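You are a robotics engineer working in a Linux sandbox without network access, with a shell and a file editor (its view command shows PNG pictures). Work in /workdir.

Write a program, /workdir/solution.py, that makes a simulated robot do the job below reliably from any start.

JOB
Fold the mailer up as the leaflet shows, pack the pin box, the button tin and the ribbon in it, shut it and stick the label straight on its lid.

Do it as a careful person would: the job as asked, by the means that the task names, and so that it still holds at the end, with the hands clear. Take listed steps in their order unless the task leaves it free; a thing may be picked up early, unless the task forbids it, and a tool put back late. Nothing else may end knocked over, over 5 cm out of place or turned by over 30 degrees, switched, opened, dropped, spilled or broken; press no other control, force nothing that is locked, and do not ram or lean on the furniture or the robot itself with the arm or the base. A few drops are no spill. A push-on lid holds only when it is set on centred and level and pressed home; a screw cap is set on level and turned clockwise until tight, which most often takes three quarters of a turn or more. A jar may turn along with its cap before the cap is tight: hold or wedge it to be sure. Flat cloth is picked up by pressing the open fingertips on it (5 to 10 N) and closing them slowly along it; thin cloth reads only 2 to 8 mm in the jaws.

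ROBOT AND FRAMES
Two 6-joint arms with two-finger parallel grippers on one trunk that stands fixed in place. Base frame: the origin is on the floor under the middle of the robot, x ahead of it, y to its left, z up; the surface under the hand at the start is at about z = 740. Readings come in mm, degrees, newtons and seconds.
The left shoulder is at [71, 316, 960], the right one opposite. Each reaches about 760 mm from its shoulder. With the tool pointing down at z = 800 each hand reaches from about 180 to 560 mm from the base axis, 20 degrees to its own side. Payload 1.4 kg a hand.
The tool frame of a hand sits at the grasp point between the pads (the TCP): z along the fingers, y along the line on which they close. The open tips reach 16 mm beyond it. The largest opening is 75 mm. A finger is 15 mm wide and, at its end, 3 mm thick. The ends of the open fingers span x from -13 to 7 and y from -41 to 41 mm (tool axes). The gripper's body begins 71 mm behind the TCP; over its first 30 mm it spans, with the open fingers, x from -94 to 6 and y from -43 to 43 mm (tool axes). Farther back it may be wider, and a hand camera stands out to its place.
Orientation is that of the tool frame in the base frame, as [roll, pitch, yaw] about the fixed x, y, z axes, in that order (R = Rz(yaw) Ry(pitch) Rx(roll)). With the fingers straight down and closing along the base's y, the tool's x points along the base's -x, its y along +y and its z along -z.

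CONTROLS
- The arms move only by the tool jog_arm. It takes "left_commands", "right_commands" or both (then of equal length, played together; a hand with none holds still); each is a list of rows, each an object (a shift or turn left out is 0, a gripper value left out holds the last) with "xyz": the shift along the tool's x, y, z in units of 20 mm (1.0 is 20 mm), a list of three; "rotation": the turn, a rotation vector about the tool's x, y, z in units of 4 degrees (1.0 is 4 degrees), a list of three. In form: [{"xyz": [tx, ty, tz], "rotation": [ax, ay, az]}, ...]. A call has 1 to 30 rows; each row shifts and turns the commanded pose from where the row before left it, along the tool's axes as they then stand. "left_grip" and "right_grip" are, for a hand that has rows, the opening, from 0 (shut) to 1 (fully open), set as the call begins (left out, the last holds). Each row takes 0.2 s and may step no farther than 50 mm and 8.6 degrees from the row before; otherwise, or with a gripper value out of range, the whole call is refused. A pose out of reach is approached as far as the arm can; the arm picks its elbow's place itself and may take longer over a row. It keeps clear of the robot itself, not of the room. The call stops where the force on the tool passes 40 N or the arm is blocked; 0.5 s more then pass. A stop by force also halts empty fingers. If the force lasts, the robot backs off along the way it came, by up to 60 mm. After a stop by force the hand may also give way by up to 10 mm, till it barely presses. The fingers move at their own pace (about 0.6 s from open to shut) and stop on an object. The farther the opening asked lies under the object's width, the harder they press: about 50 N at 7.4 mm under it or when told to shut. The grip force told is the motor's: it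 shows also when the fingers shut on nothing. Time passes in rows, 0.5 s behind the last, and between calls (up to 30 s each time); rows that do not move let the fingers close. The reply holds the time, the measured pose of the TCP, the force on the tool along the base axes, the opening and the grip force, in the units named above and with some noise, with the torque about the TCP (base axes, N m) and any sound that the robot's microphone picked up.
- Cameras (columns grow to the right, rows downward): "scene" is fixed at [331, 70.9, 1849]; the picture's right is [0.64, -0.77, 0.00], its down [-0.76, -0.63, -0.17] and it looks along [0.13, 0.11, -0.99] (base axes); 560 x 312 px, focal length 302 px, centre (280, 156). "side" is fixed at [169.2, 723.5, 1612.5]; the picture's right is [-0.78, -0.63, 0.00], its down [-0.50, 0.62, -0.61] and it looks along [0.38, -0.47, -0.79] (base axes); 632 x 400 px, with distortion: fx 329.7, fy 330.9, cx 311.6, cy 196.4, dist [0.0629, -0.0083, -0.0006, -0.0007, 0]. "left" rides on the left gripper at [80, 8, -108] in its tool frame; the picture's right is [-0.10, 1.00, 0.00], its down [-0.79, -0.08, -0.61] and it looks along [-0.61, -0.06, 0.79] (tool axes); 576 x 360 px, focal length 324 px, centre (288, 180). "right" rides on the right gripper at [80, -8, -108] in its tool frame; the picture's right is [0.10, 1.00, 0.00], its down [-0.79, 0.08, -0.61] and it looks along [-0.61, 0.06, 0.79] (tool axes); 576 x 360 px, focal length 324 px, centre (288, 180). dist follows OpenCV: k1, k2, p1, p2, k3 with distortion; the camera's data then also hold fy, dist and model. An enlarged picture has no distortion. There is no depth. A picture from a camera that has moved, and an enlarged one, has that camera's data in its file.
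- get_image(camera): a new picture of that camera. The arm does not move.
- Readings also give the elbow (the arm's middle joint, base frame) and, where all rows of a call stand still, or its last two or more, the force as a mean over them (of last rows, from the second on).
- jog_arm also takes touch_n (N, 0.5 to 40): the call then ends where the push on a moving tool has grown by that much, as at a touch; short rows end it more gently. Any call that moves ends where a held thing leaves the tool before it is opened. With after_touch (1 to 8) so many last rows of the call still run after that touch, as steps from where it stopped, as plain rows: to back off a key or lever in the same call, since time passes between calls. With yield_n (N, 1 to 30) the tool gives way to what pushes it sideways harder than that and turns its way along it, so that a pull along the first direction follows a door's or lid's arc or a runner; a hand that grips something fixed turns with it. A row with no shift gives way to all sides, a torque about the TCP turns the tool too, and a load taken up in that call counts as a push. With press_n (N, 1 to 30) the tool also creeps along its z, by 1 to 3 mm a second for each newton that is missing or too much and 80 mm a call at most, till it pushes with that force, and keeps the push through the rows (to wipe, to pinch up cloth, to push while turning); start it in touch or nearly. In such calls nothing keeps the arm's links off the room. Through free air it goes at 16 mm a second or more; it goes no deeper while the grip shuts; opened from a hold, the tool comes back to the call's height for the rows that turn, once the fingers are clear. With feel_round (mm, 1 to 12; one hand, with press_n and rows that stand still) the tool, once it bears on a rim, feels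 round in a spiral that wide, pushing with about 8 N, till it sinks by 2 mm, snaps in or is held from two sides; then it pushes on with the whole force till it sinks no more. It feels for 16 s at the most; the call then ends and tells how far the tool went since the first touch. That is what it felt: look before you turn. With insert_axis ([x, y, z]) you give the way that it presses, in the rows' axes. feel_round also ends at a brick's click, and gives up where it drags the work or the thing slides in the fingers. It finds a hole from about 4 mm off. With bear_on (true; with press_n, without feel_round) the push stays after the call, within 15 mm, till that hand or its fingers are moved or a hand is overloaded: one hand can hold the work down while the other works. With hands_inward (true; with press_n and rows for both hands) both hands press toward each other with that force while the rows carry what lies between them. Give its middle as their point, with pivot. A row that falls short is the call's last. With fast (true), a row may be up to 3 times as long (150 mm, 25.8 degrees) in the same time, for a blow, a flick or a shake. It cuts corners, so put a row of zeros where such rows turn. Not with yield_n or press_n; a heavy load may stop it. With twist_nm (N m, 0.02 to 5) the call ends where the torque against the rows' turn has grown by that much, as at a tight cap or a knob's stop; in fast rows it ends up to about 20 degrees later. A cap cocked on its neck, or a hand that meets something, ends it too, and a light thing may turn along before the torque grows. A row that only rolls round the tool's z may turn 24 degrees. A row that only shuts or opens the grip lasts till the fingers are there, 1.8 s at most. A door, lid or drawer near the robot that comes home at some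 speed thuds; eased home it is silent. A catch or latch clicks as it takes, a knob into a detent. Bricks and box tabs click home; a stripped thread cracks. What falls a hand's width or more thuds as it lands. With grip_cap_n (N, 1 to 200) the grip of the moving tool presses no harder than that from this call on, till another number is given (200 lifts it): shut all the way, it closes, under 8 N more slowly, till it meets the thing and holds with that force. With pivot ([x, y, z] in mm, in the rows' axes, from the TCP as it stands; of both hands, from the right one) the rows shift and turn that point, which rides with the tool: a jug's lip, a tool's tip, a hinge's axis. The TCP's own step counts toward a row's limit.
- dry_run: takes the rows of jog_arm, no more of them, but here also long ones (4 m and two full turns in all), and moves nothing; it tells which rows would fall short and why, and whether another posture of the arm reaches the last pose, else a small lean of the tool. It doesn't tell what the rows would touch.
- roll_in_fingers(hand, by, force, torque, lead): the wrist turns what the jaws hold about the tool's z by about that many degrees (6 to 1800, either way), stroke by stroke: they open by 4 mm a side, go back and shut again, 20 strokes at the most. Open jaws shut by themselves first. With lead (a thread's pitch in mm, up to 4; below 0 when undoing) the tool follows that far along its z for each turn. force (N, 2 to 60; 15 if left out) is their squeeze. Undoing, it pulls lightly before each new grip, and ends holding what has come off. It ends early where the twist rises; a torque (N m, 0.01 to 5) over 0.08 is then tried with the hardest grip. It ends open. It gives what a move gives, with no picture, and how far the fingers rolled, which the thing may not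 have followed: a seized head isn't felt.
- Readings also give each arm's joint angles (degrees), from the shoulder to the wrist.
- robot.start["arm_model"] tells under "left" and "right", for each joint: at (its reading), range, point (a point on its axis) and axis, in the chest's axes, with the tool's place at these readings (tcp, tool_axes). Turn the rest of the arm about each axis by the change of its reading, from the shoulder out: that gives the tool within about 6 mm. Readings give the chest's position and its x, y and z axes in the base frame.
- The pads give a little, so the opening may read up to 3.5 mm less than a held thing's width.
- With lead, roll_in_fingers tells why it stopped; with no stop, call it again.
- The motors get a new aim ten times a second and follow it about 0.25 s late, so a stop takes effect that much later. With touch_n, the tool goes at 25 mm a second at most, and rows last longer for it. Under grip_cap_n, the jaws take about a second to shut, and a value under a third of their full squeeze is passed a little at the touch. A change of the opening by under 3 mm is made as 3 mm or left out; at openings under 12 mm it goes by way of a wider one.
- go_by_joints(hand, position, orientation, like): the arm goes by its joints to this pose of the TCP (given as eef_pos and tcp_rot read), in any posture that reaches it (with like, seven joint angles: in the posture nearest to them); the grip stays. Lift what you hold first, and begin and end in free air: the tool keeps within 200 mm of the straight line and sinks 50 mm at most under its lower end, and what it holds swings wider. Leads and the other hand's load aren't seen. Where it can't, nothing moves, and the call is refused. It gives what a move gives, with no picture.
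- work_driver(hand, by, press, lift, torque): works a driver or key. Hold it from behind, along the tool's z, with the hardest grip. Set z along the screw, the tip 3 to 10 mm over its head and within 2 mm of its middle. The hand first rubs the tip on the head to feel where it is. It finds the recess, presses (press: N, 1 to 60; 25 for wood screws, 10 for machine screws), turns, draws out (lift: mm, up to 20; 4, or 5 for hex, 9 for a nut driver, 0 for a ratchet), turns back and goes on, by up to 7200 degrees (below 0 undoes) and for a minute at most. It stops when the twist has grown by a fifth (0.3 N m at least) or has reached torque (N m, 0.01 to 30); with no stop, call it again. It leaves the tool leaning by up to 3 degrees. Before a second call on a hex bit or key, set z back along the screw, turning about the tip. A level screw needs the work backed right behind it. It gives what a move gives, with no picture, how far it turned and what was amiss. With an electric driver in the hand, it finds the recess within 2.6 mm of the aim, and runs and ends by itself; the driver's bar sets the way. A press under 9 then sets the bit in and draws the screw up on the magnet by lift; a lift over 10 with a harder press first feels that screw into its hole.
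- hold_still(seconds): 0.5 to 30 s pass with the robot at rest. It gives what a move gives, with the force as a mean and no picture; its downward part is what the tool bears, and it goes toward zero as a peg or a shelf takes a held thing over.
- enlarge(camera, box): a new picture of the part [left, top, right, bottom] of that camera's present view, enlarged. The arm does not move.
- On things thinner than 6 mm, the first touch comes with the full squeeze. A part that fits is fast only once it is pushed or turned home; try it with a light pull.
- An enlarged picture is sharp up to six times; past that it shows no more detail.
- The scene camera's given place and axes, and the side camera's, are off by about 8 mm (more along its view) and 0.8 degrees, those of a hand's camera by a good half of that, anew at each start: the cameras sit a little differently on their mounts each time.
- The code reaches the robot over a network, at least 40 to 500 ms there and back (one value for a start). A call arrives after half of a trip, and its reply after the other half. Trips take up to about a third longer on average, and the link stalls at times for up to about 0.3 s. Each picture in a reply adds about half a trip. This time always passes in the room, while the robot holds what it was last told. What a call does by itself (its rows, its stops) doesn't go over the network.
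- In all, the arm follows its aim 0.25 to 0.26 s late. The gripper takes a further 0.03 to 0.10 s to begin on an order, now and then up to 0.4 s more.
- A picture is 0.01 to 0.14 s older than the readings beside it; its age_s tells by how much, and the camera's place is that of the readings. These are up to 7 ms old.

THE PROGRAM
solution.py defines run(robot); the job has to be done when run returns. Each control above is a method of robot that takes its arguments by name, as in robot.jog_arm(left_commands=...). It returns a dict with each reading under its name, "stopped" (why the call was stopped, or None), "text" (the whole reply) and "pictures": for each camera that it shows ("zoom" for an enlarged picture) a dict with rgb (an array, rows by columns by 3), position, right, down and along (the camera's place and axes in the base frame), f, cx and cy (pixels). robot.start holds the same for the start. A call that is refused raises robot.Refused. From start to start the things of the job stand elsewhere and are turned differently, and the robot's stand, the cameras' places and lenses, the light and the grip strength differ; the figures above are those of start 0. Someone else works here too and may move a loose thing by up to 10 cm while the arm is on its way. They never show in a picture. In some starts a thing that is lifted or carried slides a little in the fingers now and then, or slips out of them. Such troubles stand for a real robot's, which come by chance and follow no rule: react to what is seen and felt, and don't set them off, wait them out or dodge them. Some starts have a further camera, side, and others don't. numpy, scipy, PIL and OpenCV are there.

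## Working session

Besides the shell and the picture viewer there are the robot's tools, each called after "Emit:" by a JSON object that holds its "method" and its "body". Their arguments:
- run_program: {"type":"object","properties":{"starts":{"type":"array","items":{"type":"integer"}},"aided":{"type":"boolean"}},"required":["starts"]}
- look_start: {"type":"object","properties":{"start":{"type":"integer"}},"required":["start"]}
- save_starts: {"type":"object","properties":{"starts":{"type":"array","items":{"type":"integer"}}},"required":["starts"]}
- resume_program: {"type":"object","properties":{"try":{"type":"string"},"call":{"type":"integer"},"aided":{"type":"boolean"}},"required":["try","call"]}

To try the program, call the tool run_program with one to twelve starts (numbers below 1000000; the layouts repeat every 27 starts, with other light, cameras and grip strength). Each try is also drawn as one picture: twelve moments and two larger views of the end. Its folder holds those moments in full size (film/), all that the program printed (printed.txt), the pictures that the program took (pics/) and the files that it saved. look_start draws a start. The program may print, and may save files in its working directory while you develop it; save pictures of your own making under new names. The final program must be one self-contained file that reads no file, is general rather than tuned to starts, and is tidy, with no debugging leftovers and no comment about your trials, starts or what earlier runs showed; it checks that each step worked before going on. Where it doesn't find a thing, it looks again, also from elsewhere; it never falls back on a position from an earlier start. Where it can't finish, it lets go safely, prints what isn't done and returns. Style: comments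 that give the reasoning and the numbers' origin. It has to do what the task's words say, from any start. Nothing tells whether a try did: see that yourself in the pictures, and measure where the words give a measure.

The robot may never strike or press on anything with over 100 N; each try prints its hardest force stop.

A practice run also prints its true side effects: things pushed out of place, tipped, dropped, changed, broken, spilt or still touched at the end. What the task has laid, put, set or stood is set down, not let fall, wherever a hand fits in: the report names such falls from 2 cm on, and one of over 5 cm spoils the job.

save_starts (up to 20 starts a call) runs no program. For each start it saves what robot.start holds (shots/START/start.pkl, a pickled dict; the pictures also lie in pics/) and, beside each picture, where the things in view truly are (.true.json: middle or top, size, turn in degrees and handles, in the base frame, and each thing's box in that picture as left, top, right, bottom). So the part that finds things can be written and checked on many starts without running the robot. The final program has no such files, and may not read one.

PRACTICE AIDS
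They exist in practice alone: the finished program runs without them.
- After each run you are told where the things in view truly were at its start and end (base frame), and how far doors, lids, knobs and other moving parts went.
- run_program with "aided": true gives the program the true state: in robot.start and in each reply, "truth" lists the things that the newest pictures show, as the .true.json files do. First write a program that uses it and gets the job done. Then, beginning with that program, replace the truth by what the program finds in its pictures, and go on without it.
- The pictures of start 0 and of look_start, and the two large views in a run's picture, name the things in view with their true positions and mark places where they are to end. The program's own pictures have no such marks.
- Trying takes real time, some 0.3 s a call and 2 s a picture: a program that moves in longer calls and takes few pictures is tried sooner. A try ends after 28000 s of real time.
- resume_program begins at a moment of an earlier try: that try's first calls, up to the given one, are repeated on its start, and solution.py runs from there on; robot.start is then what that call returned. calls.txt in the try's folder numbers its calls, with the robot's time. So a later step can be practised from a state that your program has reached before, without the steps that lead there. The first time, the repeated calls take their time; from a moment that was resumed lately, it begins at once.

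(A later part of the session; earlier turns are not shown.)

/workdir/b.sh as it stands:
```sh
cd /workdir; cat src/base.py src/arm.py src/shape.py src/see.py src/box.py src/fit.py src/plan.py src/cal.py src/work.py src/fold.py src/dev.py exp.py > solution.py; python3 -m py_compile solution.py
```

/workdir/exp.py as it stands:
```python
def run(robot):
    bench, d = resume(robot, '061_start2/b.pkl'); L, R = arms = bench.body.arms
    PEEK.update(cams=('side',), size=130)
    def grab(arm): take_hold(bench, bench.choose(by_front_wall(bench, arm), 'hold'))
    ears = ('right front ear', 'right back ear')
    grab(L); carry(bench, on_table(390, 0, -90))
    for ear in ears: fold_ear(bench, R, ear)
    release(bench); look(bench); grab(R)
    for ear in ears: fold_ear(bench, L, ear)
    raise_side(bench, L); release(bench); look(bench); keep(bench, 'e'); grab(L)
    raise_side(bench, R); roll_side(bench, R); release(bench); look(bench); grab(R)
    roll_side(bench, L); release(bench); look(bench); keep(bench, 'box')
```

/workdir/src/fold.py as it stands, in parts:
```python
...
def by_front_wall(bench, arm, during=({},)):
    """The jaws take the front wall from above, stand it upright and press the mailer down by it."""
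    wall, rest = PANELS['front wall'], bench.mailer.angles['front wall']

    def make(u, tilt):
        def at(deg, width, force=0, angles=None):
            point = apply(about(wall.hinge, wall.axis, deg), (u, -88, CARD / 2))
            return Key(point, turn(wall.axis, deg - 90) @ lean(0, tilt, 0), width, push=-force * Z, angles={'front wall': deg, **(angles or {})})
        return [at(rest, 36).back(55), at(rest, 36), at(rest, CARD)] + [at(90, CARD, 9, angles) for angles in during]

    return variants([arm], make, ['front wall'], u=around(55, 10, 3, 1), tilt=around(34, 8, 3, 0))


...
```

```bash
cd /workdir && sed -i "s/u=around(55, 10, 3, 1), tilt=around(34, 8, 3, 0))/u=around(55, 10, 3, 1), tilt=around(42, 8, 4, 0, 2))/" src/fold.py && sed -i 's/on_table(390, 0, -90)/on_table(390, -25, -90)/' exp.py && sh b.sh; python3 dry.py
```

```text
  * hold left {'u': 55, 'tilt': 42} {'card': 8}
  * fold the right front ear right {'toward': -21, 'tilt': 56} {'card': -2}
  * fold the right back ear right {'toward': -28, 'tilt': 56} {'card': -2, 'things': 6}
  * hold right {'u': 55, 'tilt': 42} {'card': 9}
  * fold the right front ear left {'toward': -21, 'tilt': 56} {'card': 1, 'trunk': 4, 'things': 4}
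  * fold the right back ear left {'toward': -36, 'tilt': 56} {'card': -1}
  * raise the right outer wall left {'toward': -15, 'tilt': 43, 'roll': -90} {'card': 3, 'things': 3}
  * hold left {'u': 55, 'tilt': 34} {'card': 9}
  * raise the right outer wall right {'toward': 0, 'tilt': 55, 'roll': -90} {'card': 1}
  * roll the side right {'pitch': 42, 'v': 15} {'reach': 11, 'card': 0, 'touched': 8, 'arm': 6}
  * hold right {'u': 45, 'tilt': 42} {'card': 12}
  * roll the side left {'pitch': 42, 'v': 15} {'reach': 8, 'card': 0, 'touched': 8}
dry ok 5.8 sTIGHT before 18 15 tip [105.9  24.9  14.6] w 15.0 f [0. 0. 0.] {'arm': -2}
TIGHT before 18 18 tip [105.9  24.9  14.6] w 15.0 f [0. 0. 0.] {'arm': -2}
TIGHT before 18 20 tip [105.9  24.9  14.6] w 15.0 f [0. 0. 0.] {'arm': -2}
TIGHT before 18 15 tip [105.9  24.9  14.6] w 15.0 f [-0.  0.  0.] {'arm': -3}
TIGHT before 18 18 tip [105.9  24.9  14.6] w 15.0 f [-0.  0.  0.] {'arm': -3}
TIGHT before 18 20 tip [105.9  24.9  14.6] w 15.0 f [-0.  0.  0.] {'arm': -3}
```

```bash
cd /workdir && ls && wc -l src/*.py exp.py && cat exp.py
```

```text
__pycache__
b.sh
dry.py
emodel.py
ex.py
exp.py
geo.py
lib.py
m1.png
m2.png
mont.py
outl.py
pics
pnp.py
rect.png
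rect.py
rect2.py
runs
shots
show_true.py
solution.py
src
start0
stats.py
stiff.py
t.py
t_cal.py
t_fit.py
t_flex.py
t_hand.py
t_lay.py
tips.py
track.py
v.py
  240 src/arm.py
  160 src/base.py
   59 src/box.py
   57 src/cal.py
  103 src/dev.py
   87 src/fit.py
  323 src/fold.py
   96 src/mot0.py
   66 src/old_lift.py
   76 src/plan.py
  207 src/see.py
   60 src/shape.py
  229 src/work.py
   12 exp.py
 1775 total
def run(robot):
    bench, d = resume(robot, '061_start2/b.pkl'); L, R = arms = bench.body.arms
    PEEK.update(cams=('side',), size=130)
    def grab(arm): take_hold(bench, bench.choose(by_front_wall(bench, arm), 'hold'))
    ears = ('right front ear', 'right back ear')
    grab(L); carry(bench, on_table(390, -25, -90))
    for ear in ears: fold_ear(bench, R, ear)
    release(bench); look(bench); grab(R)
    for ear in ears: fold_ear(bench, L, ear)
    raise_side(bench, L); release(bench); look(bench); keep(bench, 'e'); grab(L)
    raise_side(bench, R); roll_side(bench, R); release(bench); look(bench); grab(R)
    roll_side(bench, L); release(bench); look(bench); keep(bench, 'box')
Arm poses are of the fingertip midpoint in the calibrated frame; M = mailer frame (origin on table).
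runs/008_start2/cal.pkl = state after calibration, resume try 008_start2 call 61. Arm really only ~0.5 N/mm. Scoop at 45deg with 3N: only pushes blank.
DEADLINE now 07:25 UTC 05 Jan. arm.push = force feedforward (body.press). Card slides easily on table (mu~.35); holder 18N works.
Edge lift WORKS: finger inner face at 15deg from vertical, tip on table, push 4N toward hinge, then raise (friction).
Wrist roll: right hand tool x (camera side) can point +u, -v and diagonals between/around, NOT -u or +v; left mirrored. `python3 dry.py` runs solution.py on a kinematic stand-in (reach check).
```

```bash
cd /workdir && cat src/fold.py
```

```text
# ---------------------------------------------------------------------------------------------- folding

SIDE_PANELS = ['right outer wall', 'right wall top', 'right inner wall']
FARTHEST = 155          # a crease ends at 150 degrees, and a wall has to be bent that far to stay upright
SPRING = 0.025          # N mm with which a crease pushes back, per mm of its length and degree past where it rests


def way(deg):
    return vec(cos(deg), sin(deg), 0)


def finger_toward(R, direction):
    return int(np.sign(R[:, 1] @ direction))


class Crease:
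    """A panel's crease in a stroke's frame, at the place `along` it (u or v of the flat blank).

    A finger that comes from the side reaches `depth` mm past the panel's side edge."""

    def __init__(self, mailer, name, side, along, depth=0):
        panel, flip = PANELS[on_side(name, side)], vec(side, 1, 1)
        F = inv(mailer.M) @ mailer.frames[panel.parent]
        self.name, self.rest, self.spring, self.depth = name, mailer.angles[on_side(name, side)], SPRING * panel.length, depth
        self.point = flip * apply(F, panel.hinge + flip * np.abs(panel.axis) * along)
        self.flat, self.up = flip * (F[:3, :3] @ panel.out), flip * F[:3, 2]

    def outward(self, deg):
        return cos(deg) * self.flat + sin(deg) * self.up

    def standoff(self, deg, R):
        """From the middle of the card to between the tips of shut fingers that touch it."""
        x, y, z = self.outward(deg + 90) @ R
        return CARD / 2 + max(max(6 * x, np.interp(back, FINGER_BACK, FINGER_HEEL) * x) + np.interp(back, FINGER_BACK, FINGER_THICK) * abs(y) - back * z
                              for back in (0, self.depth))

    def key(self, deg, radius, R, lean_on=0.0):
        """Shut fingers hold the panel at this angle. A crease gives way by half of what it is bent beyond 10 degrees."""
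        force = self.spring * max(0, deg - max(self.rest, (deg - 10) / 2)) / radius
        point = self.point + radius * self.outward(deg) - self.standoff(deg, R) * self.outward(deg + 90)
        return Key(point, R, 0, 0, force * (self.outward(deg + 90) - lean_on * self.outward(deg)), {self.name: max(deg, self.rest)})

    def polar(self, point, R):
        """Angle of the panel and radius that fingertips at point stand for."""
        a, b = (point - self.point) @ self.flat, (point - self.point) @ self.up
        deg, radius = wrap(heading((a, b)) - 90) + 90, np.hypot(a, b)
        return deg + np.degrees(self.standoff(deg + 8, R) / radius), radius


def holding(u, v, toward, tilt, roll=0, width=0, force=20, during=({},)):
    """The fingertips press on the card, while the creases pass through the angles of during."""
    R = lean(toward, tilt, toward + roll)
    down = Key((u, v, CARD + 6 * abs(R[2, 0]) + 3 * abs(R[2, 1])), R, width)
    keys = [down.back(45).moved(10 * Z), down.moved(8 * Z), down]
    return keys + [down.moved(0, push=-force * Z, angles=angles) for angles in during] + [keys[0].moved(0, angles=during[-1])]


def hold(bench, stroke, alone=False):
    keys = stroke.keys
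    bench.begin(stroke, alone)
    bench.poise(stroke, keys[1])
    bench.go(stroke, *keys[2:4], mm=4)


def let_go(bench, stroke):
    bench.go(stroke, *stroke.keys[2::-1])


def slide(bench, goal):
    """Press on an outer wall and take the blank along: the pads grip card twice as well as the table does."""
    D = inv(bench.mailer.M) @ goal

    def make(toward, tilt, u):
        keys = holding(u, -8, toward, tilt, width=56, force=10)[:4]
        start = pose(keys[3].point, keys[3].R)
        way_there = (D @ start - start)[:3, 3]
        drag = keys[3].push + 4.5 * way_there / max(np.linalg.norm(way_there), 10)
        carried = [Key(T[:3, 3], T[:3, :3], 56, push=drag) for T in (between(start, D @ start, t) for t in (0, 0.5, 1))]
        return keys + carried + [Key(apply(D, key.point), D[:3, :3] @ key.R, 56, push=key.push) for key in keys[::-1]]

    headings = {base + off: abs(off) / 10 for base in (0, 180) for off in (0, -20, 20, -40, 40)}
    stroke = bench.choose(variants(bench.body.arms, make, (), side=1, toward=headings, tilt=around(0, 15, 1, 2), u={124: 0, -124: 0}), 'slide the blank')
    hold(bench, stroke, alone=True)
    keys, arm = stroke.keys, stroke.arm
    pressed = arm.now; peek(bench, 'pressed', stroke)
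    bench.go(stroke, *keys[4:7], mm=12, deg=5); peek(bench, f'slid {keys[6].point}', stroke)
    bench.go(stroke, *keys[7:9]); peek(bench, f'eased', stroke)
    bench.go(stroke, *keys[9:])
    bench.mailer = Mailer(goal, bench.mailer.angles)


def crack(bench, side, name, edge, v):
    """Lift the edge (at u = edge) of a small flat panel off the table, where nothing can get under it.

    One fingertip presses on the card behind the crease and the other stands on the table at the edge. The jaws close,
    but not so far that the first could slide over the crease, and the hand tips about it. A third of that stays."""
    length = edge - PANELS[name].at
    span = min(length + 10, 64)

    def make(deg, tilt):
        R = turn(Y, 3) @ lean(-90, tilt, -90)
        pivot, inner = vec(edge - span, v, CARD + 6 * sin(abs(tilt))), finger_toward(R, -X)
        down = Key(pivot - 7 * X, R, span + 11, inner)
        tipped = [Key(pivot - 2 * X, turn(Y, -a) @ R, span, inner, -20 * Z, {name: a}) for a in np.linspace(0, deg, 4)]
        return [down.moved(45 * Z), down.moved(5 * Z), down.moved(0, push=-3 * Z)] + tipped + [tipped[-1].back(25).moved(25 * Z, width=75)]

    stroke = bench.choose(variants(bench.body.arms, make, [name], side, deg=around(60 if length < 50 else 50, 7, 4, 0, 2), tilt=around(0, 8, 1, 3, 1.5)), 'lift the ' + on_side(name, side))
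    _, near, down, *tipped, away = stroke.keys
    bench.begin(stroke)
    bench.poise(stroke, near)
    bench.go(stroke, down, mm=2)
    bench.go(stroke, *[tipped[0].moved(0, push=down.push)] * 2, grip_cap_n=13)
    bench.go(stroke, tipped[0])
    bench.go(stroke, tipped[0], *tipped, deg=12, mm=40, squeeze=span - length + 5, fast=True)
    peek(bench, 'tipped', stroke, down.finger)
    bench.go(stroke, tipped[-1].moved(0, width=75, push=0 * Z), away, grip_cap_n=200)
    bench.mailer = bench.mailer.folded({name: stays(stroke.how['deg'])}, side)


def floor_holders(bench, arm, v, during):
    return variants([arm], lambda **how: holding(during=during, force=16, **how), (), v=around(v, 12, 1, 1), u=around(60, 20, 1, 1),
                    toward=around(-10, 15, 2, 1), tilt=around(34, 8, 2, 1), roll=around(0, 30, 2, 0, 0.3))


def by_ear(name, deg, ear_deg, slant, camera):
    """The jaws hold a wall's ear, coming from slant degrees above the ear's own direction."""
    f, ear = PANELS[name].out[1], 'right ' + name.replace('wall', 'ear')
    angles = {name: deg, ear: ear_deg}
    F = about(PANELS[name].hinge, PANELS[name].axis, deg) @ about(PANELS[ear].hinge, PANELS[ear].axis, ear_deg)
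    return Key(apply(F, (110, f * 85, CARD / 2)), F[:3, :3] @ axes(-way(f * slant), camera * f * way(f * slant - 90)), CARD,
               push=-np.interp(deg, [100, 130, 155], [4, 7, 11]) * Z, angles=angles)


def stays(deg):
    """What stays of a fold that was held for some seconds."""
    return 0.63 * (deg - 10)


def wall_stroke(bench, name, arm, slant, camera, goal=FARTHEST):
    """How far one grip can take a wall. The ear's crease is a free joint on the way: bend it as the arm needs."""
    touch = [name, 'right ' + name.replace('wall', 'ear')]
    rest, ear_rest = (bench.mailer.angles[on_side(part, arm.side)] for part in touch)

    def opened(deg, ear_deg, ear_lies):
        key = by_ear(name, deg, ear_deg, slant, camera).moved(0, width=44, push=0 * Z)
        key.point[2] = max(key.point[2], 4 + 22 * abs(key.R[2, 1]))
        return [key.moved(42 * turn(PANELS[name].axis, deg) @ vec(cos(ear_lies), 0, sin(ear_lies))), key]

    def fits(*keys):
        return bench.examine(Stroke(arm, arm.side, lambda: keys, {}, 0, touch), 3) >= 3

    for cost, deg, ear_deg in sorted((late / 5 + abs(bent) / 15, rest + late, ear_rest + bent) for late in (0, 6, 12) for bent in (0, 12, -12, 24, -24)):
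        if fits(by_ear(name, deg, ear_deg, slant, camera), *opened(deg, ear_deg, ear_rest)):
            break
    else:
        return None
    path = [(deg, ear_deg)]
    for deg in np.linspace(deg, goal, int((goal - deg) / 9) + 2)[1:]:
        # Past upright the ear's lower edge meets the flat side wall unless the ear is bent back.
        most = np.interp(deg, [85, 100, 126, FARTHEST], [65, 14, -2, -48])
        wish = min(most - 4, np.interp(deg, [90, FARTHEST], [ear_rest, -52]))
        steps = sorted(path[-1][1] + vec(0, 7, -7, 14, -14, -20), key=lambda ear_deg: abs(ear_deg - wish))
        ear_deg = next((e for e in steps if -70 < e < most and fits(by_ear(name, deg, e, slant, camera))), None)
        if ear_deg is None:
            break
        path.append((deg, ear_deg))
    home = [step for step in path if step[0] > stays(path[-1][0]) - 3][::-1]
    keys = opened(*path[0], ear_rest) + [by_ear(name, *step, slant, camera) for step in path + home] + opened(*home[-1], home[-1][1])[::-1]
    stroke = Stroke(arm, arm.side, lambda: keys, {}, cost + (goal - path[-1][0]) / 4, touch)
    stroke.info = slant, camera, np.array(path).T.round()
    return stroke if stays(path[-1][0]) > min(rest + 6, 88) else None


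def turn_wall(bench, name, goal):
    """The jaws take the wall by an ear and turn it about its crease, which needs no second hand."""
    raised = [arm for arm in bench.body.arms if bench.mailer.angles[name] + bench.mailer.angles[f'{arm.name} {name.replace("wall", "ear")}'] > 8]
    strokes = [wall_stroke(bench, name, arm, slant, camera, goal) for arm in raised for slant in range(0, 66, 8) for camera in (1, -1)]
    stroke = bench.choose(sorted(filter(None, strokes), key=lambda stroke: stroke.cost), 'fold the ' + name)
    keys = stroke.keys
    top = int(np.argmax([key.angles[name] for key in keys]))
    bench.begin(stroke, alone=True)
    bench.poise(stroke, keys[1])
    bench.go(stroke, *[keys[2].moved(0, push=-1 * Z)] * 3, squeeze=CARD); peek(bench, 'shut', stroke)
    bench.go(stroke, *keys[2:top + 1], squeeze=CARD)
    bench.body.wait(7); peek(bench, 'held', stroke)
    bench.go(stroke, *keys[top:-2], squeeze=CARD)
    bench.go(stroke, keys[-2], *keys[-2:])
    bench.mailer = bench.mailer.folded({**keys[-1].angles, name: stays(keys[top].angles[name])}, stroke.side)


def by_front_wall(bench, arm, during=({},)):
    """The jaws take the front wall from above, stand it upright and press the mailer down by it."""
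    wall, rest = PANELS['front wall'], bench.mailer.angles['front wall']

    def make(u, tilt):
        def at(deg, width, force=0, angles=None):
            point = apply(about(wall.hinge, wall.axis, deg), (u, -88, CARD / 2))
            return Key(point, turn(wall.axis, deg - 90) @ lean(0, tilt, 0), width, push=-force * Z, angles={'front wall': deg, **(angles or {})})
        return [at(rest, 36).back(55), at(rest, 36), at(rest, CARD)] + [at(90, CARD, 9, angles) for angles in during]

    return variants([arm], make, ['front wall'], u=around(55, 10, 3, 1), tilt=around(42, 8, 4, 0, 2))


def take_hold(bench, stroke):
    above, around_it, shut, upright = stroke.keys[:4]
    bench.begin(stroke)
    bench.poise(stroke, around_it)
    bench.go(stroke, *[shut] * 3, squeeze=CARD)
    bench.go(stroke, upright, squeeze=CARD)
    bench.mailer, bench.holder = bench.mailer.folded(upright.angles, stroke.side), stroke
    bench.follow_holder()


def release(bench):
    stroke, bench.holder = bench.holder, None
    above, around_it, shut = stroke.keys[:3]
    bench.go(stroke, shut, squeeze=CARD)
    bench.go(stroke, around_it, around_it, above)
    bench.mailer = bench.mailer.folded(above.angles, stroke.side)


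def carry(bench, goal):
    """Slide the mailer over the table by the wall that is held."""
    stroke = bench.holder
    upright = stroke.keys[3]
    bench.go(stroke, upright.moved(0, push=-Z), squeeze=CARD)
    bench.mailer = Mailer(goal, bench.mailer.angles)
    bench.go(stroke, upright.moved(0, push=-Z), squeeze=CARD)
    bench.go(stroke, upright, squeeze=CARD)
    bench.follow_holder()


def fold_ear(bench, arm, name, most=140):
    """Shut fingers sweep an ear in. They keep low and bear down on it, as the least outward force would unfold its wall."""
    f = PANELS[PANELS[name].parent].out[1]
    crease = Crease(bench.mailer, name, arm.side, f * 59)

    def make(toward, tilt):
        R = lean(toward, tilt, toward - 90)
        behind = crease.key(crease.rest, 36, R).moved(-14 * crease.outward(crease.rest + 90))
        sweep = [crease.key(deg, 37, R, lean_on=-np.interp(deg, [90, 125], [0, 0.4])) for deg in np.linspace(crease.rest, most, 7)]
        sweep = [key.moved(0, push=0.85 * key.push - 0.45 * np.linalg.norm(key.push) * Z) for key in sweep]
        home = [crease.key(deg, radius, R).moved(0, push=0 * Z, angles={name: max(deg, 85)}) for deg, radius in ((most - 20, 37), (90, 38), (60, 43))]
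        return [behind.moved(40 * X + 20 * Z), behind] + sweep + home + [home[-1].back(50)]

    stroke = bench.choose(variants([arm], make, [name], toward=around(-20 if f > 0 else -5, 8, 2, 1), tilt=around(56, 6, 2, 0)), 'fold the ' + name)
    keys = stroke.keys
    bench.begin(stroke)
    bench.poise(stroke, keys[1])
    bench.go(stroke, *keys[2:9], mm=10)
    bench.body.wait(5); peek(bench, f'{keys[8].point} {keys[8].push}', stroke)
    bench.go(stroke, *keys[9:], mm=10)
    bench.mailer = bench.mailer.folded({name: 85}, arm.side)


def raise_side(bench, arm):
    """Shut fingers lift the inner wall's edge, slide on to the outer wall and push that upright."""
    names = SIDE_PANELS
    crease = Crease(bench.mailer, names[0], arm.side, 0)

    def make(toward, tilt, roll):
        R = lean(toward, tilt, toward + roll)
        keys = [Key((u, 0, z), R, 0) for u, z in ((255, 45), (235, 5), (198, 5), (188, 30), (155, 40))]
        keys += [crease.key(deg, 42, R) for deg in (65, 80, 90)]
        return keys + [Key((u, 0, z), R, 0, angles={names[0]: 50}) for u, z in ((150, 45), (190, 90))]

    stroke = bench.choose(variants([arm], make, names, toward=around(0, 15, 2, 2), tilt=around(55, 6, 2, 0), roll=around(-90, 30, 0, 2)), 'raise the ' + names[0])
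    keys = stroke.keys
    bench.begin(stroke)
    bench.poise(stroke, keys[1])
    bench.go(stroke, *keys[2:8], mm=10)
    bench.body.wait(4); peek(bench, f'{keys[7].point}', stroke)
    bench.go(stroke, *keys[8:])
    bench.mailer = bench.mailer.folded({names[0]: 50}, arm.side)


def straddle(outer, top, inner, height, radius, force, pitch, v):
    """One fingertip on the outer wall at this height, the other on the inner wall at this radius."""
    angles = dict(zip(SIDE_PANELS, (outer, top, inner)))
    frames = Mailer(np.eye(4), angles).frames
    a, b = (apply(frames[name], vec(PANELS[name].at + r, 0, 0)) for name, r in ((SIDE_PANELS[0], height), (SIDE_PANELS[2], radius)))
    R = turn(Y, heading((a[0] - b[0], b[2] - a[2]))) @ lean(-90, pitch, -90)
    return Key((a + b) / 2 + v * Y, R, np.linalg.norm(a - b), angles=angles, push=-force * Z)


LATCHED = dict(zip(SIDE_PANELS + ['right front ear', 'right back ear', 'front wall', 'back wall'], (90, 80, 100, 90, 90, 90, 90)))


def roll_side(bench, arm):
    """One fingertip backs the outer wall while the other takes the inner wall over and down.

    That leaves the tab above its slot, as the narrow wall top bends less than the inner wall. So the palm presses on
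    the wall top, and the hand twists till the inner fingertip has the tab home; shut jaws would hold it back."""
    def pressing(twist, force, lift=0, width=15):
        T = about(vec(89.5, 0, 65), Y, -twist) @ pose(vec(89.5, 25, 12 + lift), lean(-90, 44, -90))
        return Key(T[:3, 3], T[:3, :3], width, push=-force * Z, angles=LATCHED).moved(0, behind=PALM)

    def make(pitch, v):
        keys = [straddle(*step, pitch, v) for step in (
            (80, 10, 40, 48, 40, 0), (83, 30, 60, 48, 40, 2), (85, 45, 75, 46, 40, 2), (86, 55, 90, 33, 40, 3), (88, 65, 100, 22, 42, 3))]
        return [keys[0].moved(by * X, angles={}) for by in (110, 60)] + keys + [pressing(7, 16), pressing(0, 0, 10, 40), pressing(0, 0, 70, 40)]

    stroke = bench.choose(variants([arm], make, list(LATCHED)[:5], pitch=around(42, 6, 4, 0), v=around(15, 8, 3, 0)), 'roll the side')
    *rolling, _, opened, away = stroke.keys
    bench.begin(stroke)
    for key in rolling[2:]:
        bench.go(stroke, key, mm=8)
    bench.body.heard = ''
    for force in (15, 18, 20):
        bench.go(stroke, *[pressing(0, 0, 8)] * 3)
        bench.go(stroke, pressing(-3, 4), *[pressing(-3, 10)] * 3, *[pressing(0, force)] * 5, mm=3)
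        for twist in (6, 12, 16, 16, 8, 18):
            bench.go(stroke, *[pressing(twist, force)] * 4, deg=2)
            if 'click' in bench.body.heard:
                break
        heard = bench.body.heard; peek(bench, f'{twist} {force}', stroke)
        bench.go(stroke, pressing(4, 0), pressing(0, 0, 4))
        if 'click' in heard:
            break
    bench.go(stroke, opened, opened, away)
    bench.mailer = bench.mailer.folded(LATCHED, arm.side)
```

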